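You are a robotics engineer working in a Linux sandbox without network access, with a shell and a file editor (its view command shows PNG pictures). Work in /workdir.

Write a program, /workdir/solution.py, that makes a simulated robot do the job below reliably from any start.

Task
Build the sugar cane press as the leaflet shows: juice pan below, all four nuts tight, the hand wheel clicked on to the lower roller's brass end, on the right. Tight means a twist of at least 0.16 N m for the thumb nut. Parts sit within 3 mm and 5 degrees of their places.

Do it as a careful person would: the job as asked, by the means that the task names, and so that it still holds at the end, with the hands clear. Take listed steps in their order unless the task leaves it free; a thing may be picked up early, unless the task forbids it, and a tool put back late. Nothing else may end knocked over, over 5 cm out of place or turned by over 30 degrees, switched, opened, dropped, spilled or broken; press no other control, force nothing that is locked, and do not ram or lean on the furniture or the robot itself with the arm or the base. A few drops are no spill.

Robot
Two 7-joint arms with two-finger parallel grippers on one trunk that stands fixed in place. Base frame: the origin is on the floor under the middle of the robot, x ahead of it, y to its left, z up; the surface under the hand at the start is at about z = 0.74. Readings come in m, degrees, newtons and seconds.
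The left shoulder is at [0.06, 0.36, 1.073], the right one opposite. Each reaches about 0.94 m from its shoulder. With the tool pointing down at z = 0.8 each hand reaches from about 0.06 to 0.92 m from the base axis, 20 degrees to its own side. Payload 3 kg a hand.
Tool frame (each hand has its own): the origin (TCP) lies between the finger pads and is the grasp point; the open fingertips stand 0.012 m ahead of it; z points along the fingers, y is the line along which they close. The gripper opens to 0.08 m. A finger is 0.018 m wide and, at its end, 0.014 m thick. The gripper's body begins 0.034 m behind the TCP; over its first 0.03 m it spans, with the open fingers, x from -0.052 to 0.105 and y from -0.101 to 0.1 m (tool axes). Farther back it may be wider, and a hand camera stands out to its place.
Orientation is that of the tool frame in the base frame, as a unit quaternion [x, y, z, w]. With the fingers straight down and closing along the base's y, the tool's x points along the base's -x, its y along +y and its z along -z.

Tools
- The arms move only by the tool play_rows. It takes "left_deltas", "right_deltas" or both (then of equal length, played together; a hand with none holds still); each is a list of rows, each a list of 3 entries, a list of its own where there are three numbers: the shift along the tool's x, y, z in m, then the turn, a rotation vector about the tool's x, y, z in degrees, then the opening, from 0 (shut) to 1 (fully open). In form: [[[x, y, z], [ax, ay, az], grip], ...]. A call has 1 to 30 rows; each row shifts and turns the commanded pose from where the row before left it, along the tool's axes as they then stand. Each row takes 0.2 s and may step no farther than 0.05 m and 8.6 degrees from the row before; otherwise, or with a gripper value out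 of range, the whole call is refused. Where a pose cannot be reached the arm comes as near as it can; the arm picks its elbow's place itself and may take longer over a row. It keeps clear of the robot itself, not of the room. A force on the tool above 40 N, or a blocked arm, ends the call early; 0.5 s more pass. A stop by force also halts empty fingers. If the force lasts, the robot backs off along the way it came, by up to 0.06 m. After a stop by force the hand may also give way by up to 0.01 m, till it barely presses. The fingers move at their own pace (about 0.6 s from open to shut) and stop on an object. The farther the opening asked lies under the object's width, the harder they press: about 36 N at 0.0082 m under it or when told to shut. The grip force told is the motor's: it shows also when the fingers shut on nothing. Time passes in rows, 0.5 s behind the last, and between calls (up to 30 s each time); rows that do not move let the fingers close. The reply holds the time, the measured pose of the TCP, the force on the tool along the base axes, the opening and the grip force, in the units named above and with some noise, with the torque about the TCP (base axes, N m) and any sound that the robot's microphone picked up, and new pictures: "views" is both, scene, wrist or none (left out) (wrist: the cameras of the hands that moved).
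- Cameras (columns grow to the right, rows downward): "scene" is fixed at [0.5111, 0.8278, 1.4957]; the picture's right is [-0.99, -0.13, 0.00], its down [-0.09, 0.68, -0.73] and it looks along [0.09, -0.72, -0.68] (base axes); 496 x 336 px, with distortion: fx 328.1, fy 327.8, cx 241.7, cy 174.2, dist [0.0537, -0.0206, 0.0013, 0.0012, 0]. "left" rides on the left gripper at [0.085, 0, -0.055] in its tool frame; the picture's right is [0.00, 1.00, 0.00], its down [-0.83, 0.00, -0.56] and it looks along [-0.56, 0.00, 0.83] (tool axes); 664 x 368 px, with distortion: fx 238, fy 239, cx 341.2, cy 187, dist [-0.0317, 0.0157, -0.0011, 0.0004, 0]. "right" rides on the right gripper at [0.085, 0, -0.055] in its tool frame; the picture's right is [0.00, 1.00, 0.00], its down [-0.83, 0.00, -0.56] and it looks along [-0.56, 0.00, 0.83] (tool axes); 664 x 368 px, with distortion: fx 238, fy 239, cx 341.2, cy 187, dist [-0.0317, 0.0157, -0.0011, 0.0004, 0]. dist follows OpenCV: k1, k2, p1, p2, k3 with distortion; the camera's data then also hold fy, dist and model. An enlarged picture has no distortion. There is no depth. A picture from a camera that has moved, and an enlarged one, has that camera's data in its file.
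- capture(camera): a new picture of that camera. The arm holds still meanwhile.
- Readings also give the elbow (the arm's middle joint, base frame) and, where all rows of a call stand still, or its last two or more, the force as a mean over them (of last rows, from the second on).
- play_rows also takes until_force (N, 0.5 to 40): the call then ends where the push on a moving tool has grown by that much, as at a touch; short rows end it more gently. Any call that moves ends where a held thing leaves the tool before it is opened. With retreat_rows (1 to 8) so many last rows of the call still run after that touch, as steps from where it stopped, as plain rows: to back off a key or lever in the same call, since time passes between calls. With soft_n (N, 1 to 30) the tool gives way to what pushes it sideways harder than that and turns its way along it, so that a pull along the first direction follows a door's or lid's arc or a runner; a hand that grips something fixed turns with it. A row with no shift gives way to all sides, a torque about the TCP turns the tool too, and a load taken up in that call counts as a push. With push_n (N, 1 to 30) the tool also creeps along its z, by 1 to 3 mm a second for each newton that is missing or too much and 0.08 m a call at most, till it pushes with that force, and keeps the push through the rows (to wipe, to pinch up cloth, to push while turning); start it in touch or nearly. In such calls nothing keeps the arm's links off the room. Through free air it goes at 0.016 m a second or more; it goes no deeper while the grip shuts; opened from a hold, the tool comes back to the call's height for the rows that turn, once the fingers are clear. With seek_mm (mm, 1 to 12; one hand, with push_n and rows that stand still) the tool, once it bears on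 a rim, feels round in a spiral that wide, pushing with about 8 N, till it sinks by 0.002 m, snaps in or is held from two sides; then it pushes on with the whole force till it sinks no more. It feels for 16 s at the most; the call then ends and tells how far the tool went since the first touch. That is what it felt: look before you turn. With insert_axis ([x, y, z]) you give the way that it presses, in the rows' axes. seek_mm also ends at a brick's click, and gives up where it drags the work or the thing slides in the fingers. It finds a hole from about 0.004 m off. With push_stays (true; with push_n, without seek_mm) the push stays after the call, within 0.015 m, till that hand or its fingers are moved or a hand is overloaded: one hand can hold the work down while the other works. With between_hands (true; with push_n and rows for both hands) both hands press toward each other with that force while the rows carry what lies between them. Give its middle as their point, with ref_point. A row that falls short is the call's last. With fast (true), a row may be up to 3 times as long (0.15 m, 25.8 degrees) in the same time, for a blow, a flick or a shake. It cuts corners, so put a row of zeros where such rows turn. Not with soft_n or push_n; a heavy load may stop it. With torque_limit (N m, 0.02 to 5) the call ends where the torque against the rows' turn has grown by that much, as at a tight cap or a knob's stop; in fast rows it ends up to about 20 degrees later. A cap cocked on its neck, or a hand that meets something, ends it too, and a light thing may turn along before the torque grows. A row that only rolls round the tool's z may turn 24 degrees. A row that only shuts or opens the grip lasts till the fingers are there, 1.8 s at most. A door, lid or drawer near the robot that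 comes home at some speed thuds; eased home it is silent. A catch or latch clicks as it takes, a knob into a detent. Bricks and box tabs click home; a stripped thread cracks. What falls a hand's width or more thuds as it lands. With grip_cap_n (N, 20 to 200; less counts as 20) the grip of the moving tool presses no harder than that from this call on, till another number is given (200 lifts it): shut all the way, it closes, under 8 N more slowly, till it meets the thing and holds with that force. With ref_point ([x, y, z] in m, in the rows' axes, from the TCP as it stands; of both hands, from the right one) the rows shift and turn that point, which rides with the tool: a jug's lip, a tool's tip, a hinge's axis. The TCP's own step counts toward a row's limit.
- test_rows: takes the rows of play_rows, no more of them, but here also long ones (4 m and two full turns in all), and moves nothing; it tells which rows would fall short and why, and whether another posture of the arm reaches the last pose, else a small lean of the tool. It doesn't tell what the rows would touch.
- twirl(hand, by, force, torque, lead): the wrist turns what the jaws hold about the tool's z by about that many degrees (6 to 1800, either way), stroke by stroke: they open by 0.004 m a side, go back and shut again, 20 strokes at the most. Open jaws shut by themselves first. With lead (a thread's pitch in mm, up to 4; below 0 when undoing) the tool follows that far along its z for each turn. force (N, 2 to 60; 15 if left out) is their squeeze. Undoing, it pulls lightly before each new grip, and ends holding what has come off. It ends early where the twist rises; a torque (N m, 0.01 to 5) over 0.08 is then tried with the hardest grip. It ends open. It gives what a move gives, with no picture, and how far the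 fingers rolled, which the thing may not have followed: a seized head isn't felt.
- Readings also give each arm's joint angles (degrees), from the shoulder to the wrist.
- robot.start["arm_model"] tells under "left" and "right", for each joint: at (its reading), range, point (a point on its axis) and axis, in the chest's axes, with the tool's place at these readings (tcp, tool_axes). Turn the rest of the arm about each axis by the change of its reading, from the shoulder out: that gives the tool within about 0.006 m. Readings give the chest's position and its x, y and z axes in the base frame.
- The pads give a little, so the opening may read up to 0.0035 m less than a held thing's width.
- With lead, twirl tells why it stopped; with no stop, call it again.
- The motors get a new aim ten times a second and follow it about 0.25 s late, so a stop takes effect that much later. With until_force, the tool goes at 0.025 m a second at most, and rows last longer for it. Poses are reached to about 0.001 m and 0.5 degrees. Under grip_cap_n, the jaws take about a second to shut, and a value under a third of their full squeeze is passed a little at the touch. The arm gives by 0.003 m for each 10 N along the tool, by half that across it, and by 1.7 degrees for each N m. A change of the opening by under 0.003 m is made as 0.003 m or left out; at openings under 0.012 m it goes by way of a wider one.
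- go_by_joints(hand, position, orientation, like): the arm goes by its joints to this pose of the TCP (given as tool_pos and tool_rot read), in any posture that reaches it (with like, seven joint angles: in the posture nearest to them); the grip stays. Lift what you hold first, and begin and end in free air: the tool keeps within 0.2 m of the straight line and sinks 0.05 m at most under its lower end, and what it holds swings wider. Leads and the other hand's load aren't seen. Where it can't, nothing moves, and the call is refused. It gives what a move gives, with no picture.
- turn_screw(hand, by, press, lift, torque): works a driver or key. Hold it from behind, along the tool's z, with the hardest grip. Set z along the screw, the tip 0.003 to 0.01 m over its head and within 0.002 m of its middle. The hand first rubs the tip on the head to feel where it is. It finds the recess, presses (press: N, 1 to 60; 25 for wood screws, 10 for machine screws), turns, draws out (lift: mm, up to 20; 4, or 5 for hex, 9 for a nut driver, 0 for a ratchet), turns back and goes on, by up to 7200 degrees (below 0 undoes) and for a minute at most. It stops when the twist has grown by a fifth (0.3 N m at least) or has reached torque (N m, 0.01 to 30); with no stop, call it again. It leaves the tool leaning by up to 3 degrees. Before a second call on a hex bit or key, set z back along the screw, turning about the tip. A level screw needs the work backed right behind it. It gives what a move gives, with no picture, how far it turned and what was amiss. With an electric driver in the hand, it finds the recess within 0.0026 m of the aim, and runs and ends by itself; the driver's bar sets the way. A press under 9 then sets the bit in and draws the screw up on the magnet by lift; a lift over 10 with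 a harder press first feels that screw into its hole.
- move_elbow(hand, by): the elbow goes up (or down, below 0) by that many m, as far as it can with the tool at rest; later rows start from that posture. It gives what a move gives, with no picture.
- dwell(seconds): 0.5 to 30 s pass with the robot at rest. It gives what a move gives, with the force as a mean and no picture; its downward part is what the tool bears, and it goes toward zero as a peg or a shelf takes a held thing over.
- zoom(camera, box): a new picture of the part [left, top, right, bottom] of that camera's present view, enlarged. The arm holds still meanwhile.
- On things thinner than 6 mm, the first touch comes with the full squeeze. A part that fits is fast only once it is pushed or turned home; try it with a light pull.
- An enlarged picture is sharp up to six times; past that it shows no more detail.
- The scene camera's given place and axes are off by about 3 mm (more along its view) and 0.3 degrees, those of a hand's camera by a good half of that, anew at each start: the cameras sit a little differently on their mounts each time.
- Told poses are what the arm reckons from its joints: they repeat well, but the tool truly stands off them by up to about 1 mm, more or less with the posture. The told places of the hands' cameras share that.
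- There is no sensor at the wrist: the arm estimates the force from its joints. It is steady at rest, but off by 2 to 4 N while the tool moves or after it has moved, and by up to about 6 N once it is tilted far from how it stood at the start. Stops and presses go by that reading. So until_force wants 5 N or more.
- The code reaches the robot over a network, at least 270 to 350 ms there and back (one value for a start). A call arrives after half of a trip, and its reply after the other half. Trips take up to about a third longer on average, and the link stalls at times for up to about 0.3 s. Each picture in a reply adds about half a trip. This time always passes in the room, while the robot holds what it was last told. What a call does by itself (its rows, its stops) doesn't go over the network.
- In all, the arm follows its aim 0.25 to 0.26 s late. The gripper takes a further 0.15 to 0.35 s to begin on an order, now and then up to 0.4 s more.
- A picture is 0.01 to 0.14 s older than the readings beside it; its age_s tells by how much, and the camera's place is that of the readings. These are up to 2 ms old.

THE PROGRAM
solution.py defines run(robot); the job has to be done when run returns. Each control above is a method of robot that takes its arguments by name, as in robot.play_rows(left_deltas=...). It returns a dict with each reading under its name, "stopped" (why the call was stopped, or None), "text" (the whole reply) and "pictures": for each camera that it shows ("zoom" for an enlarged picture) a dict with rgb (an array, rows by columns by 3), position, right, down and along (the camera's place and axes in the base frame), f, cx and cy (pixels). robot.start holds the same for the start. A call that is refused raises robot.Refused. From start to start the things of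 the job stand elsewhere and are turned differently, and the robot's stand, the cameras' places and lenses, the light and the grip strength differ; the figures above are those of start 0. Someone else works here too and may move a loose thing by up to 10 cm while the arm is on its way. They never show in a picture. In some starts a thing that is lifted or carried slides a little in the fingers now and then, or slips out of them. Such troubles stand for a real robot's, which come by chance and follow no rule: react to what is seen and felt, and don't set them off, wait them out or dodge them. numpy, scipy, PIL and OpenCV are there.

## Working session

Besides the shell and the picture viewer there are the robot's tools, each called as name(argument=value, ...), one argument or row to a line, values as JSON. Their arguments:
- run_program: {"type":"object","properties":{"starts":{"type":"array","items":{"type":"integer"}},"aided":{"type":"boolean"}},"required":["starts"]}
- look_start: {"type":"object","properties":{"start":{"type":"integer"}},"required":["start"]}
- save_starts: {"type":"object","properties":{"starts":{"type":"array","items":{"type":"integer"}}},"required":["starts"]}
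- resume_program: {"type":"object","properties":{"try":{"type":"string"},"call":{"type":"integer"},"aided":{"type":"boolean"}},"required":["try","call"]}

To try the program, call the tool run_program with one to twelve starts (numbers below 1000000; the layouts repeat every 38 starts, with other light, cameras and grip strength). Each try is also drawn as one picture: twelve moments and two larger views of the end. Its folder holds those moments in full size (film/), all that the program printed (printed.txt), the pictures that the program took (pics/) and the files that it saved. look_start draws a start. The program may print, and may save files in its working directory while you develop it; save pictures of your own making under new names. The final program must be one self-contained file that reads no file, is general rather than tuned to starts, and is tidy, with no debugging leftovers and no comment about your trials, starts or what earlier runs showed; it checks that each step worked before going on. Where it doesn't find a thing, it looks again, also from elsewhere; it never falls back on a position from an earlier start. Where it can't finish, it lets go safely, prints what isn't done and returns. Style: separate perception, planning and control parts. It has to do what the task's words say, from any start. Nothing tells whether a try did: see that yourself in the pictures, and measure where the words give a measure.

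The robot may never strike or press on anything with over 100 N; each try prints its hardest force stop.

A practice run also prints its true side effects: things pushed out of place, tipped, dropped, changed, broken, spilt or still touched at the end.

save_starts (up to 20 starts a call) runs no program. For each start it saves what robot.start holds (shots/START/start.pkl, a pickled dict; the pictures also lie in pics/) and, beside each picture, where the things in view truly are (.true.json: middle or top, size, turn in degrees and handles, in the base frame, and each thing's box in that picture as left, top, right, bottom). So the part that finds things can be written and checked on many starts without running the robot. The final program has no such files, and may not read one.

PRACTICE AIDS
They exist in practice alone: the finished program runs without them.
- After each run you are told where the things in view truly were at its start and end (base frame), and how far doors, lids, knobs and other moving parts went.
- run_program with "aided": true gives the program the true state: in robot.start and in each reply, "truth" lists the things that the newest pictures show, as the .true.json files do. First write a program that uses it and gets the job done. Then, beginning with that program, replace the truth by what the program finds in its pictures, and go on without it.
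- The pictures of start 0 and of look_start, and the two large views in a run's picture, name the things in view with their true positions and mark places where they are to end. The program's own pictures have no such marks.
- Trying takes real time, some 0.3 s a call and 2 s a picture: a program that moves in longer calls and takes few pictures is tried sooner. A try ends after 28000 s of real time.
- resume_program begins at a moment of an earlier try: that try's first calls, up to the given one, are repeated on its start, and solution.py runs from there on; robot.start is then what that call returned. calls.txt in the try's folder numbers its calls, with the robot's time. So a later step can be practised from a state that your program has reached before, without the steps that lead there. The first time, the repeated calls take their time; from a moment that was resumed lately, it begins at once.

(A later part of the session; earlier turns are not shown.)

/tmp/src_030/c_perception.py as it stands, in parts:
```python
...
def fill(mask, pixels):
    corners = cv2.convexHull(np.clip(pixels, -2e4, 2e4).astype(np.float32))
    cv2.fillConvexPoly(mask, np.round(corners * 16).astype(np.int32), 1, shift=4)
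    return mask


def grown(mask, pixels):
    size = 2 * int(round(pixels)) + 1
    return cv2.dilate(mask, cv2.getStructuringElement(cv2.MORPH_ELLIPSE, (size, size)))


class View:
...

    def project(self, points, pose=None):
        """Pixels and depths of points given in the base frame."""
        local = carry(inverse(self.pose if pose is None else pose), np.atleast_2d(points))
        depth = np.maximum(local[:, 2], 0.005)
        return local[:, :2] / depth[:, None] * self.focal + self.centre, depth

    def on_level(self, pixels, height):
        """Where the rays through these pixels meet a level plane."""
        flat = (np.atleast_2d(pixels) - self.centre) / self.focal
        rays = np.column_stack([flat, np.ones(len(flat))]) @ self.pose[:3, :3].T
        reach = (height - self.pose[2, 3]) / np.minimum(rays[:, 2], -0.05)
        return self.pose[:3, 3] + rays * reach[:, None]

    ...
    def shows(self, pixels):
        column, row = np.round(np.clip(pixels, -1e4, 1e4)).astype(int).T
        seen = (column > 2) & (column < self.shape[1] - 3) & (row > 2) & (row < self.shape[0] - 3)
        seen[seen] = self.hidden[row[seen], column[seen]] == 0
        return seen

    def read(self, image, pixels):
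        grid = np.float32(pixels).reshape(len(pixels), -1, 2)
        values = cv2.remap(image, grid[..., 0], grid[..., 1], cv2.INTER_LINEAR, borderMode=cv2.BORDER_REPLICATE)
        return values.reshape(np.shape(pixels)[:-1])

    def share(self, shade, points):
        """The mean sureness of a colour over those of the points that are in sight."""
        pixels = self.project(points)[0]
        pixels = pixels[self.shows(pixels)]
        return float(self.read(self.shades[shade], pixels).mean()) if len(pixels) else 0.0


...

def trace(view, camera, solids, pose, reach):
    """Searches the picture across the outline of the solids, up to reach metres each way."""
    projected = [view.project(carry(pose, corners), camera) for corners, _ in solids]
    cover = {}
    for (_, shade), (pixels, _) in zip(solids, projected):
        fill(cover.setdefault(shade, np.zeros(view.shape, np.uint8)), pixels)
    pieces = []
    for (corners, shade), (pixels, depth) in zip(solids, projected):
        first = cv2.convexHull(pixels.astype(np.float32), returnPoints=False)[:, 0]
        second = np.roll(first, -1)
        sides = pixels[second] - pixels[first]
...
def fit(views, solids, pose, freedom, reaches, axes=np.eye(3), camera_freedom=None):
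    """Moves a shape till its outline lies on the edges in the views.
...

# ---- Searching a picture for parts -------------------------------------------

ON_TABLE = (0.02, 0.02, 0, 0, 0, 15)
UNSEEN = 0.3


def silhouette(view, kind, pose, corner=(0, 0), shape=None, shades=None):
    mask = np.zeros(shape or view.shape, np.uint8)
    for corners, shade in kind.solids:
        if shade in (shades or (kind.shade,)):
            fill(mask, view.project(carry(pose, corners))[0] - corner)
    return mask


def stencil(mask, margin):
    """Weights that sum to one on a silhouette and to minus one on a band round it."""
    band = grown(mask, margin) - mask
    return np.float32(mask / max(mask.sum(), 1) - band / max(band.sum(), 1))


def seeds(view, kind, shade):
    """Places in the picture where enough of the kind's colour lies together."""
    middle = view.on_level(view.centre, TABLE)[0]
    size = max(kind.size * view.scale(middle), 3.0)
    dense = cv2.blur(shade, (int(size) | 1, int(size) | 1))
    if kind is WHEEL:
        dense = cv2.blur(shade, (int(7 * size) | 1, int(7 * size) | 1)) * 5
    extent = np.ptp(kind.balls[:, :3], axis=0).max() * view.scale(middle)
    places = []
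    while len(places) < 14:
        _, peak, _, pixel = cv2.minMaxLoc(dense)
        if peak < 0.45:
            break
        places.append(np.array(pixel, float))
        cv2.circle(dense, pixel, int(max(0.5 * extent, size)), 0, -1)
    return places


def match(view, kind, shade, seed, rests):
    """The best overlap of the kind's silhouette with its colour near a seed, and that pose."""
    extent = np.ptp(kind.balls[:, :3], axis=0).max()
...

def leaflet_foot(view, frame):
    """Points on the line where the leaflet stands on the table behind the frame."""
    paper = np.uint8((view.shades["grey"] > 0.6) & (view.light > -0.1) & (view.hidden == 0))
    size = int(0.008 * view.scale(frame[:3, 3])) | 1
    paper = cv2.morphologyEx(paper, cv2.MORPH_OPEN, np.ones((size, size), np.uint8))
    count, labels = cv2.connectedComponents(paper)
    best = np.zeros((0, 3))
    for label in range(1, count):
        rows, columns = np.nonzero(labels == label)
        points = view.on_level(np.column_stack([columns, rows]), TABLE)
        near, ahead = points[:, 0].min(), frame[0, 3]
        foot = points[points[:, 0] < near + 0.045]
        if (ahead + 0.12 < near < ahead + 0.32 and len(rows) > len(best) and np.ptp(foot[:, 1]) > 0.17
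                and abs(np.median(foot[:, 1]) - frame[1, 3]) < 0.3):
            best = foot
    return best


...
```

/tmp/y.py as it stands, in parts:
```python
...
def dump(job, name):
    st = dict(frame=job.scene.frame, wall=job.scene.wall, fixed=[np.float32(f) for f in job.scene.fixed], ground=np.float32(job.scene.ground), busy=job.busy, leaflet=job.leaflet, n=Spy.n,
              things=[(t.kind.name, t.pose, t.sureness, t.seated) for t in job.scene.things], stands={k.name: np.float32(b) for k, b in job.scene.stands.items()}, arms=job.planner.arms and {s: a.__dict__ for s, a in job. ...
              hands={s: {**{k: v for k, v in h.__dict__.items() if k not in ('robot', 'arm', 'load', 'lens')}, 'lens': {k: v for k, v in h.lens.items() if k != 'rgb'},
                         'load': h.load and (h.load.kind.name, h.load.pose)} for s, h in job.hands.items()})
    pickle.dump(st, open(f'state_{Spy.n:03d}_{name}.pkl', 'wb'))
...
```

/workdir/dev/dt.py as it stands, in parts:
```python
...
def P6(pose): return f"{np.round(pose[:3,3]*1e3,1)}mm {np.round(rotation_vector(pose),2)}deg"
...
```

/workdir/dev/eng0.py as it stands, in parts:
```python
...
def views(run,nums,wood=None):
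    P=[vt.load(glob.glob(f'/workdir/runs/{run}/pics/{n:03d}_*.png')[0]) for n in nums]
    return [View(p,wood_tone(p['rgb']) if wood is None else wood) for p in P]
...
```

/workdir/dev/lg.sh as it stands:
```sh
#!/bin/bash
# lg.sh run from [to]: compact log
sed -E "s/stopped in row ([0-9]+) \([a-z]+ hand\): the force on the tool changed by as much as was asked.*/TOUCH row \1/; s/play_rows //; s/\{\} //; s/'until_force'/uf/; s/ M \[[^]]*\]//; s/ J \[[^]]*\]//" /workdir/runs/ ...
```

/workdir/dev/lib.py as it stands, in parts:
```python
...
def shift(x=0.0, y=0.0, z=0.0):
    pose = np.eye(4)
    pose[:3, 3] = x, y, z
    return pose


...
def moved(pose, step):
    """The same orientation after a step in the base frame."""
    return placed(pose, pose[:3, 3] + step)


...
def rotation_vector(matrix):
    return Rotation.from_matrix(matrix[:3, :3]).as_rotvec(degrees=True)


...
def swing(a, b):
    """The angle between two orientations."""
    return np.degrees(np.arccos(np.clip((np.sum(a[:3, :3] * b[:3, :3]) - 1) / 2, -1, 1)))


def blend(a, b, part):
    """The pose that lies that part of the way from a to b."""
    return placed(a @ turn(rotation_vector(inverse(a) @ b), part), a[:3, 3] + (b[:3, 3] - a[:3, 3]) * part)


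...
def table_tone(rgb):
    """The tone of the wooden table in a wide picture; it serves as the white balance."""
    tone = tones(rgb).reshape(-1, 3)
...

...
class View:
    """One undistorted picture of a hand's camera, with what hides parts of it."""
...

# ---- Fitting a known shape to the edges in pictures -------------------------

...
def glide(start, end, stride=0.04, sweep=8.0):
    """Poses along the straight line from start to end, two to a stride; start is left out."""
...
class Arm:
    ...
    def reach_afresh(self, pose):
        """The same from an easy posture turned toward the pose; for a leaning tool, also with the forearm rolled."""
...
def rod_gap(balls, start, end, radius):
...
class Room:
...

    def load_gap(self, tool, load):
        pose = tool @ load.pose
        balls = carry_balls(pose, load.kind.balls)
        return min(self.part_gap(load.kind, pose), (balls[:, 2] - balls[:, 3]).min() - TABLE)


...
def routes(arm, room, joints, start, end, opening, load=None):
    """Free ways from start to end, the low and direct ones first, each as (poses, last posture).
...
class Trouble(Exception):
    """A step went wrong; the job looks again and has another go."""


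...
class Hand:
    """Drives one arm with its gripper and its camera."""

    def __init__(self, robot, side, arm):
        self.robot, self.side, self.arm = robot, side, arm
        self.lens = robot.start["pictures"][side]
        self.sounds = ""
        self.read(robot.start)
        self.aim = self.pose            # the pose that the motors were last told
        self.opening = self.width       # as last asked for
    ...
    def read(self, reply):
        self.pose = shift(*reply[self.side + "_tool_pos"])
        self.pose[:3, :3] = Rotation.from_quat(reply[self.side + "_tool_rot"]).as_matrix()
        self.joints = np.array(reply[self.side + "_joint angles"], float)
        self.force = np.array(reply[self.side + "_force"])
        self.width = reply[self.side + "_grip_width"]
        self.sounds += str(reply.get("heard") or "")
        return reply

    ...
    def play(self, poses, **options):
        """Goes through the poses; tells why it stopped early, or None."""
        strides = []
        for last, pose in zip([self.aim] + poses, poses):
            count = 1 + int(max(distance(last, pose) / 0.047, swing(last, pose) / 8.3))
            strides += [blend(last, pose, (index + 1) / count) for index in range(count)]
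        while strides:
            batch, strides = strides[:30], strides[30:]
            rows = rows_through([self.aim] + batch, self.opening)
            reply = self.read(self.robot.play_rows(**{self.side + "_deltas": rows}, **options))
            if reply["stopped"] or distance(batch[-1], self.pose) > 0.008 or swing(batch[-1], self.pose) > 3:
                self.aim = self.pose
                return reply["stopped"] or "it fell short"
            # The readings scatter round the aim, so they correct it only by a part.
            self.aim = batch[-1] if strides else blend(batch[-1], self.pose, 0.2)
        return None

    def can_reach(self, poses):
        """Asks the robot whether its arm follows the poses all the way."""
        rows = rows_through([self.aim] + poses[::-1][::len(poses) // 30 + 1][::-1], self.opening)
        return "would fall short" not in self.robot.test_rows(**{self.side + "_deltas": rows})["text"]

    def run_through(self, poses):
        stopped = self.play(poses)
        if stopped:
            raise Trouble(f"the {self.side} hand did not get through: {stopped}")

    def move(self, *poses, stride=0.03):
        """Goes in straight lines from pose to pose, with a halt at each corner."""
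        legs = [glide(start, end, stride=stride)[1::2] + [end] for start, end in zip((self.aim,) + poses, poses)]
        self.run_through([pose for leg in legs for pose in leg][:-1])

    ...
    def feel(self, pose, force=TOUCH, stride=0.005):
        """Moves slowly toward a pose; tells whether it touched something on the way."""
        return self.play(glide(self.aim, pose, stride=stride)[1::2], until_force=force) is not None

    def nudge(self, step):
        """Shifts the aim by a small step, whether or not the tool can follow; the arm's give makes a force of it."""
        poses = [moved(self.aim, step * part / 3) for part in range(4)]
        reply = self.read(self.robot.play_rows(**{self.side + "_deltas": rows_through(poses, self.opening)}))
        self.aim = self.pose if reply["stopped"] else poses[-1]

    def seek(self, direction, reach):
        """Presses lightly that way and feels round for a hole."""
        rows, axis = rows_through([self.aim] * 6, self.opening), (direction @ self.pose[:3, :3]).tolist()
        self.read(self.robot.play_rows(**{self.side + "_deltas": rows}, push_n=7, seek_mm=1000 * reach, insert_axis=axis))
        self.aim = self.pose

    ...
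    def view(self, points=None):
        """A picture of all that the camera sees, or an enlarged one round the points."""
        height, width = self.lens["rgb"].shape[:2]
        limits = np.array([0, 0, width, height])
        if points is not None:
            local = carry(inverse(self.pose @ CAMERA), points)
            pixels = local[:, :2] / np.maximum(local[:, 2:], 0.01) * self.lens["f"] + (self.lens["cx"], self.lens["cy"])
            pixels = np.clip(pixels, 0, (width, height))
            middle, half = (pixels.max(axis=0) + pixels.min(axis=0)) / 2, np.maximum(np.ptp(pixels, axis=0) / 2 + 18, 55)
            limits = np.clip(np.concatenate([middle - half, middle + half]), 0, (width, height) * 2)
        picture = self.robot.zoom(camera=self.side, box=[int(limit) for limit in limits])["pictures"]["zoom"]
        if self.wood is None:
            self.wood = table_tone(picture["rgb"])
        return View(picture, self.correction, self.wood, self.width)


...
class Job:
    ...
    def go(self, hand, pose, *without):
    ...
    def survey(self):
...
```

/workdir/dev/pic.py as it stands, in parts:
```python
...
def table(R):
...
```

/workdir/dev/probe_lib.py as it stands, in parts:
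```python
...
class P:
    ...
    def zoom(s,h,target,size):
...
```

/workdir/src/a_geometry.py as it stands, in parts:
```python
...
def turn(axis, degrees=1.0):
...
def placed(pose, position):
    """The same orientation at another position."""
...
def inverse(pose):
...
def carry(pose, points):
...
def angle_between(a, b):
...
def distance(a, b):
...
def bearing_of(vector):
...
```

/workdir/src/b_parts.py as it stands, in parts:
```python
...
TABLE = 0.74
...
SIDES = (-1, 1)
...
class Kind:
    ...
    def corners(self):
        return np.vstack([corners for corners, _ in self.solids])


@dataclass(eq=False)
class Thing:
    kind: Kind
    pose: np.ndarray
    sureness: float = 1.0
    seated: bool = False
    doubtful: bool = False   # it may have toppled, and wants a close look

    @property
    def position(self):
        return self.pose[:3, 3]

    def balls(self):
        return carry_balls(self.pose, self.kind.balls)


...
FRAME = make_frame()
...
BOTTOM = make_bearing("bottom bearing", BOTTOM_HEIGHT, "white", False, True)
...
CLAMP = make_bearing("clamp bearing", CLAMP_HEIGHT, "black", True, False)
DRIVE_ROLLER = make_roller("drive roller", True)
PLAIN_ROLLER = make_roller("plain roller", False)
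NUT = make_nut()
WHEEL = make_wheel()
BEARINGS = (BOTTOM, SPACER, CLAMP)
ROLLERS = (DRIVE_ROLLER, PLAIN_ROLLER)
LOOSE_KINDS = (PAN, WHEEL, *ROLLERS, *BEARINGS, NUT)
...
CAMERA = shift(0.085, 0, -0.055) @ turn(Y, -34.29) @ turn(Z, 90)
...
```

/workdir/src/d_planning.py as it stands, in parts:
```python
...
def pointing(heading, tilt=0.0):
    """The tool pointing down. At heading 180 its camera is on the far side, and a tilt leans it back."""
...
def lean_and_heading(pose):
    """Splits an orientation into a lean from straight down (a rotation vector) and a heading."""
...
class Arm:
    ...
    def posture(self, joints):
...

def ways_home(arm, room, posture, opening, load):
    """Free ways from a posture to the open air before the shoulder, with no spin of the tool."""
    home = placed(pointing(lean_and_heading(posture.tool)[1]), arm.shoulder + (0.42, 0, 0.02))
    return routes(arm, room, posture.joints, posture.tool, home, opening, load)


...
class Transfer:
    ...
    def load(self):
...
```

```bash
cd /workdir; python - <<'E'
import re
p='src/c_perception.py'; s=open(p).read()
s=s.replace('''def trace(view, camera, solids, pose, reach):
    """Searches the picture across the outline of the solids, up to reach metres each way."""
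''','''def facing(solids, pose, camera):
    """The solids without those holes that are turned away from the camera."""
    eye = carry(inverse(pose), camera[:3, 3])
    return [(corners, shade) for corners, shade in solids
            if shade != "hole" or angle_between(Z * corners[0, 2], eye - corners[0]) < 70]


def trace(view, camera, solids, pose, reach):
    """Searches the picture across the outline of the solids, up to reach metres each way."""
    solids = facing(solids, pose, camera)
''')
i=s.index('# ---- Searching a picture for parts'); j=s.index('def leaflet_foot')
new='''# ---- Searching a picture for parts -------------------------------------------

UNSEEN = 0.3   # how surely a hidden pixel is taken to have any colour
LEAST_OVERLAP = {"green": 0.4, "grey": 0.5, "white": 0.5, "blue": 0.5, "black": 0.5, "brass": 0.4, "red": 0.35}


def silhouette(view, kind, pose, corner=(0, 0), shape=None, shades=None):
    mask = np.zeros(shape or view.shape, np.uint8)
    for corners, shade in kind.solids:
        if shade in (shades or (kind.shade,)):
            fill(mask, view.project(carry(pose, corners))[0] - corner)
    return mask


def stencil(mask, margin):
    """Weights that sum to one on a silhouette and to minus one on a band round it."""
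    band = grown(mask, margin) - mask
    return np.float32(mask / max(mask.sum(), 1) - band / max(band.sum(), 1))


def seeds(view, kind, shade):
    """Places in the picture where enough of the kind's colour lies together."""
    middle = view.on_level(view.centre, TABLE)[0]
    size = max(kind.size * view.scale(middle), 3.0)
    dense = cv2.blur(shade, (int(size) | 1, int(size) | 1))
    if kind is WHEEL:
        dense = cv2.blur(shade, (int(7 * size) | 1, int(7 * size) | 1)) * 5
    extent = np.ptp(kind.corners, axis=0).max() * view.scale(middle)
    places = []
    while len(places) < 14:
        _, peak, _, pixel = cv2.minMaxLoc(dense)
        if peak < 0.45:
            break
        places.append(np.array(pixel, float))
        cv2.circle(dense, pixel, int(max(0.5 * extent, size)), 0, -1)
    return places


def match(view, kind, seed, rest):
    """The best overlap with its colour of the kind's silhouette in a rest near a seed, and that pose."""
    extent, level = np.ptp(kind.corners, axis=0).max(), TABLE + rest[2, 3]
    place = view.on_level(seed, level)[0]
    scale = min(view.scale(place), 300 / extent)
    half, slack = int((0.75 * extent + 0.01) * scale) + 3, int(0.55 * extent * scale) + 2
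    move = np.float32([[1, 0, half + slack - seed[0]], [0, 1, half + slack - seed[1]]])
    patch = cv2.warpAffine(view.colour(kind.shade), move, (2 * (half + slack) + 1,) * 2, borderValue=UNSEEN)
    options = []
    for heading in range(0, 180, 10):
        pose = placed(turn(Z, heading) @ rest, place)
        mask = silhouette(view, kind, pose, seed - half, (2 * half + 1,) * 2)
        _, score, _, spot = cv2.minMaxLoc(cv2.matchTemplate(patch, stencil(mask, max(0.006 * scale, 2)), cv2.TM_CCORR))
        options.append((score, placed(pose, view.on_level(seed + spot - slack, level)[0])))
    return max(options, key=lambda option: option[0])


def overlap(view, kind, pose):
    """How well the kind's silhouette at a pose covers its colour and no more, from -1 to 1."""
    margin = np.clip(0.005 * view.scale(pose[:3, 3]), 2, 15)
    return float((stencil(silhouette(view, kind, pose), margin) * view.colour(kind.shade)).sum())


def in_sight(view, kind, pose):
    return view.shows(view.project(carry(pose, kind.balls[::3, :3]))[0]).mean()


def holes(view, kind, pose):
    """For each hole in sight: how much darker it is than the face round it, and how light that face is."""
    found = []
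    for corners, shade in facing(kind.solids, pose, view.pose):
        middle = corners.mean(axis=0)
        inner, outer = (view.project(carry(pose, middle + (corners - middle) * size))[0] for size in (0.4, 1.6))
        if shade == "hole" and view.shows(inner).all():
            face = np.median(view.read(view.light, outer))
            found.append((face - np.mean(view.read(view.light, inner)), face))
    return np.reshape(found, (-1, 2))


def brass_share(view, kind, pose):
    corners = next(corners for corners, shade in kind.solids if shade == "brass")
    middle = corners.mean(axis=0)
    return view.share("brass", carry(pose, middle + 0.5 * (corners - middle)))


def fit_on_table(views, kind, pose):
    """Fits a part that keeps its rest. A wheel in its holder may lean and roll a little."""
    stands = kind is WHEEL and abs(pose[2, 1]) < 0.5
    spins = kind is not NUT or abs(pose[2, 2]) < 0.9
    axes = turn(Z, bearing_of(pose[:3, 1]))[:3, :3]
    return fit(views, kind.solids, pose, (0.02, 0.02, 0, 2 * stands, 2 * stands, 15 * spins), (0.008, 0.004, 0.0015), axes)


def confirm(view, kind, pose):
    """Fits a part near a pose on the table and checks its telling marks; gives a Thing or None."""
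    pose = fit_on_table([view], kind, pose).pose
    sureness, marks = overlap(view, kind, pose), holes(view, kind, pose)
    if sureness < LEAST_OVERLAP[kind.shade]:
        return None
    if len(marks):
        contrast, face = marks[:, 0].min(), marks[:, 1].mean()
        if contrast < 0.15 or (abs(pose[2, 2]) > 0.9 and ((kind is BOTTOM and face < 0.15) or (kind is CLAMP and face > 0))):
            return None
    elif kind in (*BEARINGS, NUT):
        sureness /= 2
    steepness = (view.pose[2, 3] - pose[2, 3]) / distance(pose, view.pose)
    return Thing(kind, pose, sureness * in_sight(view, kind, pose) ** 4 * steepness)


def identify(view, kind, pose):
    """Tells from the brass on a rough find which roller it is and which way round a part lies."""
    if kind in ROLLERS or kind is WHEEL:
        marked = WHEEL if kind is WHEEL else DRIVE_ROLLER
        pose = fit_on_table([view], WHEEL if kind is WHEEL else PLAIN_ROLLER, pose).pose
        ends = pose, placed(turn(Z, 180) @ pose, pose[:3, 3])
        pose = max(ends, key=lambda option: brass_share(view, marked, option))
        if brass_share(view, marked, pose) > 0.3:
            kind = marked
        elif kind is WHEEL:
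            pose = max(ends, key=lambda option: option[:3, 1] @ (view.pose - option)[:3, 3])
        elif view.shows(view.project(carry(pose, [(0, side * 0.095, 0) for side in SIDES]))[0]).all():
            kind = PLAIN_ROLLER
        else:
            return None
    return confirm(view, kind, pose)


def is_gone(view, thing):
    """Whether the view shows bare table where the thing was."""
    if in_sight(view, thing.kind, thing.pose) < 0.9:
        return False
    mask = silhouette(view, thing.kind, thing.pose) > 0
    return view.shades["wood"][mask].mean() > 0.75 and view.shades[thing.kind.shade][mask].mean() < 0.2


def table_mask(view):
    wood = np.uint8(view.shades["wood"] > 0.6)
    wood = cv2.morphologyEx(wood, cv2.MORPH_OPEN, np.ones((9, 9), np.uint8))
    rows, columns = np.nonzero(wood)
    if len(rows) < 100:
        return np.ones(view.shape, np.uint8)
    return grown(fill(np.zeros(view.shape, np.uint8), np.column_stack([columns, rows])), 6)


def rough_finds(view, kind, ground, rests):
    """Poses, the likeliest first, at which the picture may show a part of this kind on that ground."""
    options = [max((match(view, kind, seed, rest) for rest in rests), key=lambda option: option[0])
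               for seed in seeds(view, kind, view.colour(kind.shade) * ground)]
    return [pose for score, pose in sorted(options, key=lambda option: -option[0]) if score > 0.8 * LEAST_OVERLAP[kind.shade]]


def search(view, kinds):
    """All parts of these kinds that the view shows in their usual rests."""
    finds = []
    ground = table_mask(view) * (1 - view.hidden)
    for kind in kinds:
        if kind is PLAIN_ROLLER and DRIVE_ROLLER in kinds:
            continue
        for pose in rough_finds(view, kind, ground, kind.rests[:1]):
            pixel = view.project(pose[:3, 3])[0]
            thing = view.shows(pixel)[0] and ground[int(pixel[0, 1]), int(pixel[0, 0])] and identify(view, kind, pose)
            if thing:
                finds.append(thing)
                covered = silhouette(view, thing.kind, thing.pose, shades=(kind.shade, "brass"))
                ground = ground * (1 - grown(covered, 4 if kind is WHEEL else 2))
    return finds


def evidence(view, kind, pose):
    """How much of a picture a pose explains: its colour under the silhouette, its holes and its brass."""
    area = (silhouette(view, kind, pose) * (2 * view.colour(kind.shade) - 1)).sum() / view.scale(pose[:3, 3]) ** 2
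    marks = np.clip(holes(view, kind, pose)[:, 0], -0.2, 0.4).sum()
    if kind in (DRIVE_ROLLER, WHEEL):
        marks += brass_share(view, kind, pose)
    return area / (kind.size * np.ptp(kind.corners, axis=0).max()) + 0.5 * marks


def recognise(views, kind, point):
    """Finds from close views in which of its rests a part lies near a point; gives a Thing or None."""
    options, first = [], views[0]
    for rest in kind.rests:
        pose = match(first, kind, first.project(point)[0][0], rest)[1]
        for end in (0, 180):
            result = fit_on_table(views, kind, placed(turn(Z, end) @ pose, pose[:3, 3]))
            options.append((np.mean([evidence(view, kind, result.pose) for view in views]) + result.score, result.pose))
    pose = max(options, key=lambda option: option[0])[1]
    things = [confirm(view, kind, pose) for view in views]
    return Thing(kind, pose) if any(things) else None


'''
s=s[:i]+new+s[j:]
s=s.replace('''    def project(self, points, pose=None):''','''    def colour(self, shade):
        return np.where(self.hidden, np.float32(UNSEEN), self.shades[shade])

    def project(self, points, pose=None):''')
open(p,'w').write(s)

p='src/d_planning.py'; s=open(p).read()
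s=s.replace('''def ways_home(arm, room, posture, opening, load):
    """Free ways from a posture to the open air before the shoulder, with no spin of the tool."""
    home = placed(pointing(lean_and_heading(posture.tool)[1]), arm.shoulder + (0.42, 0, 0.02))
''','''def ways_home(arm, room, posture, opening, load):
    """Free ways from a posture to the open air before the shoulder, with no spin of the tool."""
    home = placed(pointing(lean_and_heading(posture.tool)[1]), arm.shoulder + (0.42, 0, 0.02))
''')
open(p,'w').write(s)
E
python - <<'E'
import json
for t in json.load(open('/workdir/shots/2/pics/000_scene.true.json'))['things']: print({k:v for k,v in t.items() if k!='box'}) if t['name'] not in ('thumb nut','bottom bearing','spacer bearing','clamp bearing') else None
E
W=250 dev/lg.sh 030_start111 273 273;  grep '^273' runs/030_start111/log.txt | cut -c150-; grep -h "twirl" runs/030_start107/log.txt | head -5 | sed -E 's/ M \[[^]]*\]//; s/ J \[[^]]*\]//' | cut -c1-420; W=190 dev/lg.sh 030_start107 268 330
```

```text
{'name': 'juice pan', 'centre': [0.696, -0.327, 0.755], 'size': [0.098, 0.15, 0.03], 'yaw': 95.0, 'tilt': 0, 'foot_top_z': [0.74, 0.77]}
{'name': 'drive roller', 'centre': [0.709, 0.283, 0.77], 'size': [0.044, 0.044, 0.178], 'yaw': -166.0, 'tilt': 90, 'foot_top_z': [0.746, 0.794]}
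{'name': 'plain roller', 'centre': [0.783, 0.314, 0.77], 'size': [0.044, 0.044, 0.152], 'yaw': -166.0, 'tilt': 90, 'foot_top_z': [0.746, 0.794]}
{'name': 'hand wheel', 'centre': [0.773, -0.2, 0.805], 'size': [0.119, 0.119, 0.031], 'yaw': 125.0, 'tilt': 92, 'foot_top_z': [0.745, 0.865]}
{'name': 'roller rest', 'centre': [0.742, 0.304, 0.748], 'size': [0.12, 0.136, 0.016], 'yaw': -76.0, 'tilt': 0, 'foot_top_z': [0.74, 0.756]}
273 790.5 left 5 {'push_n': 7, 'seek_mm': 3.0, 'insert_axis': [0.003999980000100001, -0.0019999900000500005, 0.9999900000500002]} [0.6253, -0.0723, 0.9285] F [-0.4, -0.4, 1.3] w 0.0264 40.0 stopped in row 5 (left hand): it sank and bears again, or is
-0.0723, 0.9285] F [-0.4, -0.4, 1.3] M [0.01, -0.04, 0.1] w 0.0264 40.0 J [28.2, 37.5, 11.7, 86.1, -8.8, 56.9, 42.3] stopped in row 5 (left hand): it sank and bears again, or is held from two sides; the commanded pose is now the measured one {'the left tool went since the first touch': [-0.0025, -0.0006, -0.014], 'stopped in row 5 (left hand)': 'it sank and bears again, or is held from two sides; the commanded pose is now the measured one'}
205 444.2 twirl right 0 {'hand': 'right', 'by': 1800, 'force': 15, 'torque': 0.22, 'lead': 1.25} [0.7369, -0.0223, 0.9326] F [1.4, 0.3, 0.0] w 0.0406 0.1  {'fingers rolled': 1170.0, 'strokes': 7}
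206 507.4 twirl right 0 {'hand': 'right', 'by': 1800, 'force': 15, 'torque': 0.22, 'lead': 1.25} [0.7369, -0.0222, 0.9301] F [-0.5, 0.7, -0.6] w 0.0406 0.1  {'fingers rolled': 890.0, 'strokes': 6}
207 533.1 twirl right 0 {'hand': 'right', 'by': 1800, 'force': 15, 'torque': 0.22, 'lead': 1.25} [0.7369, -0.022, 0.9298] F [-0.1, 1.2, 0.1] w 0.0406 0.0 the twist at the wrist rose to the torque asked for {'fingers rolled': 101.0, 'strokes': 3}
208 546.2 twirl right 0 {'hand': 'right', 'by': 20, 'force': 15, 'torque': 0.3, 'lead': 1.25} [0.7368, -0.0222, 0.9298] F [0.6, 0.3, -0.2] w 0.0406 0.0 the twist at the wrist rose to the torque asked for {'fingers rolled': 2.0, 'strokes': 2}
226 639.7 twirl left 0 {'hand': 'left', 'by': 1800, 'force': 15, 'torque': 0.22, 'lead': 1.25} [0.7369, 0.1019, 0.9339] F [1.5, -1.2, 0.4] w 0.0426 0.1  {'fingers rolled': 940.0, 'strokes': 6}
268 1117.5 twirl right 0 {'hand': 'right', 'by': 1800, 'force': 15, 'torque': 0.22, 'lead': 1.25} [0.6772, 0.1018, 0.9299] F [0.8, 0.9, -0.4] w 0.0406 0.0  {'fingers rolled': 900.0, 'strokes
269 1143.1 twirl right 0 {'hand': 'right', 'by': 1800, 'force': 15, 'torque': 0.22, 'lead': 1.25} [0.6772, 0.102, 0.9287] F [-0.4, 1.0, 0.4] w 0.0406 0.0 the twist at the wrist rose to the t
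270 1156.3 twirl right 0 {'hand': 'right', 'by': 20, 'force': 15, 'torque': 0.3, 'lead': 1.25} [0.6772, 0.102, 0.9287] F [-0.4, 1.7, -0.7] w 0.0403 0.1 the twist at the wrist rose to the tor
271 1157.6 right 2 [0.6773, 0.1018, 0.974] F [-0.3, 1.4, -0.8] w 0.0403 0.0  
# 272 installed True thumb nut cpu 31 true [([0.677, 0.102, 0.923], 156.0, 0)] [0.678  0.1015 0.9213]
# 272 take right hand wheel [ 0.787  -0.1394  0.8045] to [ 0.7078 -0.0567  0.831 ] 0.9 1.3
274 1163.6 right 18 [0.7848, -0.2062, 0.8738] F [0.9, 2.1, -1.6] w 0.0364 0.2  
276 1165.5 right 2 [0.7855, -0.1849, 0.8468] F [0.5, 1.8, -0.3] w 0.0364 0.0  
277 1168.4 right 10 {uf: 7.0} [0.7862, -0.1546, 0.8072] F [1.2, 2.1, -0.3] w 0.0364 0.0  
278 1170.0 right 1 [0.7861, -0.1547, 0.8073] F [1.0, 2.1, -0.4] w 0.0252 37.0  
# 279 held hand wheel [-0.2  0.8 -2.1]mm [ 0.66 -1.16 -0.13]deg {'brass': 0.0, 'red': 0.73} 0.0252 true [([-0.9, -0.6, -1.6], 93.0, 92)]
280 1172.4 right 4 [0.786, -0.1556, 0.8818] F [0.8, 2.1, -3.2] w 0.0252 36.7  
282 1174.3 right 3 [0.7078, -0.1107, 0.8349] F [0.5, 0.1, -1.7] w 0.0252 37.0  
# 283 held hand wheel [-0.7 -0.1 -0.3]mm [ 0.65 -0.78 -0.07]deg {'brass': 0.0, 'red': 0.8} 0.0252 true [([-0.7, -0.9, -1.7], -101.0, 89)]
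284 1176.2 right 1 [0.7082, -0.1008, 0.8352] F [0.3, 1.1, -1.9] w 0.0252 37.1  
285 1179.3 right 11 {uf: 7.0} [0.7085, -0.0713, 0.8349] F [1.1, -1.6, -4.3] w 0.0252 37.0  
286 1180.8 right 3 [0.7085, -0.0701, 0.8348] F [1.0, -4.8, -3.6] w 0.0252 37.5  
287 1182.2 right 3 [0.7089, -0.07, 0.8347] F [-2.4, -11.3, -3.1] w 0.0252 36.7  
288 1183.8 right 3 [0.7091, -0.0696, 0.8345] F [-4.7, -16.0, -2.6] w 0.0252 37.0  
289 1185.4 right 3 [0.7092, -0.0696, 0.8344] F [-3.7, -17.6, -2.7] w 0.0252 36.9  
290 1186.9 right 3 [0.7093, -0.0691, 0.8344] F [-5.7, -19.6, -2.2] w 0.0252 37.2  
291 1188.4 right 3 [0.7092, -0.0691, 0.8346] F [-4.8, -21.0, -3.9] w 0.0252 37.0  
292 1189.9 right 3 [0.7088, -0.0678, 0.8345] F [-7.8, -22.4, -3.6] w 0.0252 37.0  {'heard': 'snap'}
293 1191.4 right 3 [0.7084, -0.0679, 0.835] F [2.0, -1.1, -5.0] w 0.0252 37.0  
294 1193.0 right 3 [0.7079, -0.0685, 0.8348] F [2.0, 2.7, -4.1] w 0.0252 36.7  
295 1194.5 right 3 [0.7081, -0.0707, 0.8345] F [1.1, 2.3, -4.4] w 0.0252 37.5  
296 1196.0 right 3 [0.7081, -0.0729, 0.8346] F [1.4, 3.0, -4.6] w 0.0252 37.0  
297 1197.5 right 3 [0.7083, -0.0749, 0.8346] F [0.9, 2.7, -5.0] w 0.0252 36.9  
298 1199.0 right 3 [0.7079, -0.0752, 0.8345] F [1.8, 5.8, -5.2] w 0.0252 36.8  
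299 1200.7 right 3 [0.7079, -0.0754, 0.8343] F [1.4, 7.6, -5.1] w 0.0252 36.9  
300 1202.2 right 3 [0.7078, -0.0754, 0.8343] F [3.1, 11.5, -5.5] w 0.0252 37.0  
301 1203.6 right 3 [0.7078, -0.0754, 0.8344] F [1.5, 7.6, -5.1] w 0.0252 37.1  
302 1205.2 right 3 [0.708, -0.0754, 0.8343] F [0.2, 5.1, -4.8] w 0.0252 37.3  
303 1206.8 right 3 [0.708, -0.0754, 0.8343] F [0.7, 2.2, -4.8] w 0.0252 37.0  
304 1208.3 right 3 [0.7085, -0.0739, 0.8346] F [1.1, 1.2, -5.2] w 0.0252 36.5  
305 1209.8 right 3 [0.7078, -0.0729, 0.8356] F [1.3, 1.1, -5.9] w 0.0252 37.0  
306 1211.3 right 3 [0.7085, -0.0723, 0.8353] F [0.7, 1.0, -5.8] w 0.0252 37.5  
307 1212.8 right 3 [0.708, -0.0713, 0.8354] F [1.3, 0.9, -5.9] w 0.0252 37.2  
308 1214.3 right 1 [0.7084, -0.0707, 0.8362] F [1.3, 1.5, -2.0] w 0.0322 0.2  
309 1215.9 right 3 [0.7074, -0.1204, 0.901] F [0.8, 3.1, -0.7] w 0.0322 0.0  
# 310 installed True hand wheel cpu 32 true [([0.708, -0.057, 0.831], 1.0, 90)] [ 0.7078 -0.0567  0.831 ]
312 1221.6 right 18 [0.39, -0.5091, 1.093] F [0.7, 1.4, -1.5] w 0.0322 0.0  
```

```bash
cd /workdir; python - <<'E'
p='src/b_parts.py'; s=open(p).read()
s=s.replace('''    doubtful: bool = False   # it may have toppled, and wants a close look
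''','')
s=s.replace('''        return np.vstack([corners for corners, _ in self.solids])


@dataclass(eq=False)
class Thing''','''        return np.vstack([corners for corners, _ in self.solids])

    @property
    def length(self):
        return np.ptp(self.corners, axis=0).max()


@dataclass(eq=False)
class Thing''')
open(p,'w').write(s)
p='src/c_perception.py'; s=open(p).read()
s=s.replace("np.ptp(kind.corners, axis=0).max()","kind.length")
s=s.replace('''    pose = max(options, key=lambda option: option[0])[1]
    things = [confirm(view, kind, pose) for view in views]
    return Thing(kind, pose) if any(things) else None
''','''    pose = max(options, key=lambda option: option[0])[1]
    return max(filter(None, (identify(view, kind, pose) for view in views)), key=lambda thing: thing.sureness, default=None)
''')
open(p,'w').write(s)
p='src/d_planning.py'; s=open(p).read()
s=s.replace('''    def load_gap(self, tool, load):''','''    def lets_see(self, tool, thing):
        """Whether nothing stands between the hand's camera and a part."""
        eye = (tool @ CAMERA)[:3, 3]
        line = (eye - thing.position) / np.linalg.norm(eye - thing.position)
        return rod_gap(self.balls, eye, thing.position + line * (0.6 * thing.kind.length + 0.015), 0.012) > 0

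    def load_gap(self, tool, load):''')
open(p,'w').write(s)
E
cat > src/e_control.py <<'E'


# ============================================================================
# Control
# ============================================================================

FULL_OPENING = 0.08
EMPTY = 0.0012    # shut fingers that read less than this hold nothing
TOUCH = 7.0       # newtons at which a careful move stops
OPEN_AIR = 1.04   # the height above which the arm may swing freely


class Trouble(Exception):
    """A step went wrong; the job looks again and has another go."""


class Mishap(Trouble):
    """A part slipped or was moved, which says nothing against the plan."""


def rows_through(poses, opening):
    steps = [inverse(last) @ pose for last, pose in zip(poses, poses[1:])]
    grip = float(np.clip(opening / FULL_OPENING, 0, 1))
    return [[step[:3, 3].tolist(), rotation_vector(step).tolist(), grip] for step in steps]


class Hand:
    """Drives one arm with its gripper and its camera."""

    def __init__(self, robot, side, arm):
        self.robot, self.side, self.arm = robot, side, arm
        self.lens = robot.start["pictures"][side]
        self.sounds = ""
        self.read(robot.start)
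        self.aim = self.pose            # the pose that the motors were last told
        self.opening = self.width       # as last asked for
        self.load = None
        self.correction = np.eye(4)     # from the camera's told place to its true one
        self.wood = None                # the table's tone in this camera
        self.frame = None               # the frame's pose as this hand sees it

    def read(self, reply):
        self.pose = shift(*reply[self.side + "_tool_pos"])
        self.pose[:3, :3] = Rotation.from_quat(reply[self.side + "_tool_rot"]).as_matrix()
        self.joints = np.array(reply[self.side + "_joint angles"], float)
        self.force = np.array(reply[self.side + "_force"])
        self.width = reply[self.side + "_grip_width"]
        self.sounds += str(reply.get("heard") or "")

    def order(self, control, **arguments):
        """Calls one of the robot's controls and checks the hold; tells why the call was stopped, if it was."""
        try:
            reply = control(**arguments)
        except self.robot.Refused as refusal:
            raise Trouble(f"the robot refused an order: {refusal}") from None
        self.read(reply)
        load = self.load
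        if load and abs(self.width - load.width) > min(0.005, load.width / 2):
            self.aim, self.load = self.pose, replace(load, width=self.width) if self.width > EMPTY else None
            raise Mishap(f"the {load.kind.name} slipped")
        return reply["stopped"] or ""

    def send_rows(self, poses, **options):
        return self.order(self.robot.play_rows, **{self.side + "_deltas": rows_through([self.aim] + poses, self.opening)}, **options)

    # ---- Moving ----

    def play(self, poses, **options):
        """Goes through the poses; tells why it stopped early, if it did."""
        strides = []
        for last, pose in zip([self.aim] + poses, poses):
            count = 1 + int(max(distance(last, pose) / 0.047, swing(last, pose) / 8.3))
            strides += [blend(last, pose, (index + 1) / count) for index in range(count)]
        while strides:
            batch, strides = strides[:30], strides[30:]
            stopped = self.send_rows(batch, **options)
            if stopped or distance(batch[-1], self.pose) > 0.008 or swing(batch[-1], self.pose) > 3:
                self.aim = self.pose
                return stopped or "it fell short"
            # The readings scatter round the aim, so they correct it only by a part.
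            self.aim = batch[-1] if strides else blend(batch[-1], self.pose, 0.2)
        return ""

    def run_through(self, poses):
        stopped = self.play(poses)
        if stopped:
            raise Trouble(f"the {self.side} hand did not get through: {stopped}")

    def move(self, *poses, stride=0.03):
        """Goes in straight lines from pose to pose, with a halt at each corner."""
        legs = [glide(start, end, stride=stride)[1::2] + [end] for start, end in zip((self.aim,) + poses, poses)]
        self.run_through([pose for leg in legs for pose in leg][:-1])

    def feel(self, pose, force=TOUCH, stride=0.005):
        """Moves slowly toward a pose; tells whether it touched something on the way."""
        return bool(self.play(glide(self.aim, pose, stride=stride)[1::2], until_force=force))

    def nudge(self, step):
        """Shifts the aim by a small step, whether or not the tool can follow; the arm's give makes a force of it."""
        poses = [moved(self.aim, step * part / 3) for part in (1, 2, 3)]
        self.aim = self.pose if self.send_rows(poses) else poses[-1]

    def seek(self, direction, reach):
        """Presses lightly that way and feels round for a hole."""
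        self.send_rows([self.aim] * 5, push_n=7, seek_mm=1000 * reach, insert_axis=(direction @ self.pose[:3, :3]).tolist())
        self.aim = self.pose

    def set_opening(self, opening):
        self.opening = opening
        self.play([self.aim])

    def rest(self):
        self.order(self.robot.dwell, seconds=0.5)

    def twirl(self, **options):
        stopped = self.order(self.robot.twirl, hand=self.side, **options)
        self.aim, self.opening = self.pose, self.width
        return stopped

    # ---- Going round things ----

    def take_first(self, ways):
        """Goes along the first of the ways that the robot says it can follow; tells whether there was one."""
        for poses, _ in itertools.islice(ways, 4):
            rows = rows_through([self.aim] + poses[::-1][::len(poses) // 30 + 1][::-1], self.opening)
            if "would fall short" not in self.robot.test_rows(**{self.side + "_deltas": rows})["text"]:
                self.run_through(poses[1::2])
                return True
        return False

    def travel(self, pose, room):
        """Goes to a pose, if need be changing the arm's posture in the open air; tells whether it found a way."""
        arm, opening = self.arm, max(self.width, self.opening)
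        if self.take_first(routes(arm, room, self.joints, self.aim, pose, opening, self.load)):
            return True
        goal = arm.reach_afresh(pose)
        way_back, home = next(ways_home(arm, room, goal, opening, self.load) if goal else iter(()), (None, None))
        if home is None:
            return False
        if not self.take_first(ways_home(arm, room, replace(home, joints=self.joints, tool=self.aim), opening, self.load)):
            self.play(glide(self.aim, moved(self.aim, Z * max(OPEN_AIR + 0.02 - self.aim[2, 3], 0)))[1::2])
        if self.pose[2, 3] < OPEN_AIR:
            return False
        self.order(self.robot.go_by_joints, hand=self.side, position=home.tool[:3, 3].tolist(),
                   orientation=Rotation.from_matrix(home.tool[:3, :3]).as_quat().tolist(), like=home.joints.tolist())
        self.aim = self.pose
        return self.take_first(itertools.chain([(way_back[-2::-1] + [pose], goal)],
                                               routes(arm, room, self.joints, self.aim, pose, opening, self.load)))

    # ---- Looking ----

    def view(self, points=None):
        """A picture of all that the camera sees, or an enlarged one round the points."""
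        height, width = self.lens["rgb"].shape[:2]
        limits = np.array([0, 0, width, height])
        if points is not None:
            local = carry(inverse(self.pose @ CAMERA), points)
            pixels = local[:, :2] / np.maximum(local[:, 2:], 0.01) * self.lens["f"] + (self.lens["cx"], self.lens["cy"])
            pixels = np.clip(pixels, 0, (width, height))
            middle, half = (pixels.max(axis=0) + pixels.min(axis=0)) / 2, np.maximum(np.ptp(pixels, axis=0) / 2 + 18, 55)
            limits = np.clip(np.concatenate([middle - half, middle + half]), 0, (width, height) * 2)
        picture = self.robot.zoom(camera=self.side, box=[int(limit) for limit in limits])["pictures"]["zoom"]
        if self.wood is None:
            self.wood = table_tone(picture["rgb"])
        return View(picture, self.correction, self.wood, self.width)
E
cat src/[a-e]_*.py > dev/lib.py; cd dev; cat > t_fit030.py <<'E'
# re-calibrate with the frame on the table, then judge in-hand fits and seat checks on the pictures of batch 030
from dt import *
import pickle, re, pic, os
KN={k.name:k for k in LOOSE_KINDS}
def run_data(run):
    R='/workdir/runs/'+run; T=pic.table(R); st=pickle.load(open(sorted(glob.glob(R+'/state_*survey.pkl'))[0],'rb'))
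    log=open(R+'/log.txt').read().splitlines(); cal={}; last=0
    for l in log:
        m=re.match(r'# (\d+) cal (\w+)',l)
        if m:
            n,side=int(m[1]),m[2]; h=st['hands'][side]
            dw=[int(x.split()[0]) for x in log if re.match(r'\d+ \S+ dwell '+side,x) and int(x.split()[0])<=n]
            views=[View(vt.load(T[d+1]),np.eye(4),h['wood'],0.08) for d in dw]
            fr=placed(turn(Z,bearing_of(h['frame'][:3,0])),h['frame'][:3,3]*(1,1,0)+Z*TABLE)
            r=fit(views,FRAME.solids,fr,(0.004,0.004,0,0,0,1),(0.006,0.003,0.0015,0.001),camera_freedom=(0.0015,)*3+(0.2,)*3)
            cal[side]=dict(corr=r.correction,frame=r.pose,wood=h['wood'],old=h['correction'],oldframe=h['frame'],score=r.score)
    return R,T,log,cal
if __name__=='__main__':
    out={}
    for run in sorted(os.path.basename(d) for d in glob.glob('/workdir/runs/030_*')):
        R,T,log,cal=out[run]=run_data(run)
        for s,c in cal.items(): print(run,s,P6(c['corr']),'| old',P6(c['old']),'| frame',np.round((c['frame']-c['oldframe'])[:3,3]*1e3,1),round(c['score'],2))
    pickle.dump(out,open('/tmp/cal030.pkl','wb'))
E
OMP_NUM_THREADS=1 python t_fit030.py
```

```text
030_start101 left [0. 0. 0.]mm [0. 0. 0.]deg | old [-1.9 -0.8 -2. ]mm [0.03 0.15 0.13]deg | frame [0.  0.  0.7] 0.0
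030_start101 right [-3.8  0.4 -1.5]mm [0.1  0.29 0.37]deg | old [-3.1  0.1 -2.2]mm [-0.04  0.03  0.07]deg | frame [-0.4 -0.2  0.3] 0.54
030_start103 left [0. 0. 0.]mm [0. 0. 0.]deg | old [-0.2  1.5 -4.3]mm [0.01 0.04 0.03]deg | frame [0.  0.  2.5] 0.0
030_start103 right [ 0.4  0.5 -2.4]mm [-0.24 -0.23  0.28]deg | old [-0.2  1.  -1.1]mm [-0.15 -0.12  0.22]deg | frame [-0.3 -0.  -0. ] 0.56
030_start105 left [0. 0. 0.]mm [0. 0. 0.]deg | old [-0.2  0.1 -1.7]mm [0.08 0.06 0.01]deg | frame [0.  0.  1.3] 0.0
030_start105 right [-0.2  0.8 -3.4]mm [0.   0.01 0.05]deg | old [-0.3  0.7 -3.1]mm [-0.06  0.02  0.07]deg | frame [-0.4 -0.3  1.2] 0.65
030_start107 left [0. 0. 0.]mm [0. 0. 0.]deg | old [-0.1 -0.3  0.2]mm [0.11 0.13 0.09]deg | frame [0.  0.  1.5] 0.0
030_start107 right [ 1.5 -0.7 -1.5]mm [ 0.03 -0.13  0.2 ]deg | old [ 1.2 -1.  -1.3]mm [ 0.03 -0.02  0.02]deg | frame [-0.5  0.1  1.1] 0.69
030_start111 left [0. 0. 0.]mm [0. 0. 0.]deg | old [-0.6  1.8  0.1]mm [-0.01 -0.02  0.03]deg | frame [0.  0.  2.1] 0.0
030_start111 right [-0.5 -0.7 -1.2]mm [-0.21  0.09 -0.08]deg | old [-0.2 -2.3 -2.3]mm [0.02 0.14 0.2 ]deg | frame [ 2.3 -0.5  0.8] 0.39
030_start112 left [0. 0. 0.]mm [0. 0. 0.]deg | old [-0.5  0.  -1. ]mm [ 0.03 -0.22  0.09]deg | frame [0.  0.  1.7] 0.0
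030_start112 right [-0.1  0.5 -2.1]mm [-0.   -0.23  0.16]deg | old [ 1.4  1.3 -1.3]mm [-0.11 -0.09  0.04]deg | frame [0.2 1.6 2.6] 0.5
030_start45 left [0. 0. 0.]mm [0. 0. 0.]deg | old [-1.5  0.9  0.2]mm [ 0.14 -0.14 -0.03]deg | frame [0.  0.  1.8] 0.0
030_start45 right [-1.  -0.1 -2.3]mm [ 0.   -0.26  0.46]deg | old [-1.   0.  -2.6]mm [ 0.21 -0.26  0.19]deg | frame [-0.5  0.8  0.5] 0.61
030_start81 left [0. 0. 0.]mm [0. 0. 0.]deg | old [ 0.3 -0.5 -5.8]mm [-0.04  0.11 -0.01]deg | frame [0.  0.  0.5] 0.0
030_start81 right [ 0.2 -0.2 -1.3]mm [-0.16  0.06 -0.37]deg | old [-1.   0.4  1.4]mm [0.02 0.17 0.09]deg | frame [-0.7 -0.4  1.5] 0.5
030_start91 left [0. 0. 0.]mm [0. 0. 0.]deg | old [ 1.   1.8 -2.6]mm [0.15 0.02 0.02]deg | frame [0.  0.  1.1] 0.0
030_start91 right [ 0.9  1.7 -2. ]mm [ 0.21 -0.04 -0.13]deg | old [-0.7 -0.2 -0.8]mm [0.03 0.   0.1 ]deg | frame [0.3 1.  1.2] 0.52
030_start92 left [0. 0. 0.]mm [0. 0. 0.]deg | old [ 2.  -0.5  2.5]mm [ 0.03 -0.01  0.  ]deg | frame [0.  0.  0.8] 0.0
030_start92 right [ 1.4 -0.2  1.2]mm [0.04 0.06 0.02]deg | old [ 1.   1.2 -2.6]mm [ 0.16 -0.22 -0.06]deg | frame [-1.4  0.2  0.4] 0.55
030_start95 left [0. 0. 0.]mm [0. 0. 0.]deg | old [-0.4 -0.9  1.6]mm [-0.   -0.01  0.  ]deg | frame [0.  0.  1.1] 0.0
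030_start95 right [-1.5 -0.7 -1.7]mm [-0.02  0.15  0.03]deg | old [-0.7 -0.3 -4.8]mm [ 0.02 -0.05  0.17]deg | frame [0.1 0.5 0.5] 0.55
030_start99 left [0. 0. 0.]mm [0. 0. 0.]deg | old [ 0.7 -0.5 -2.5]mm [-0.1   0.17  0.  ]deg | frame [0.  0.  2.1] 0.0
030_start99 right [ 1.6 -0.8 -2.1]mm [-0.23 -0.11 -0.  ]deg | old [0.4 1.4 1.1]mm [ 0.17 -0.01  0.12]deg | frame [-0.1 -0.4  0.7] 0.61
```

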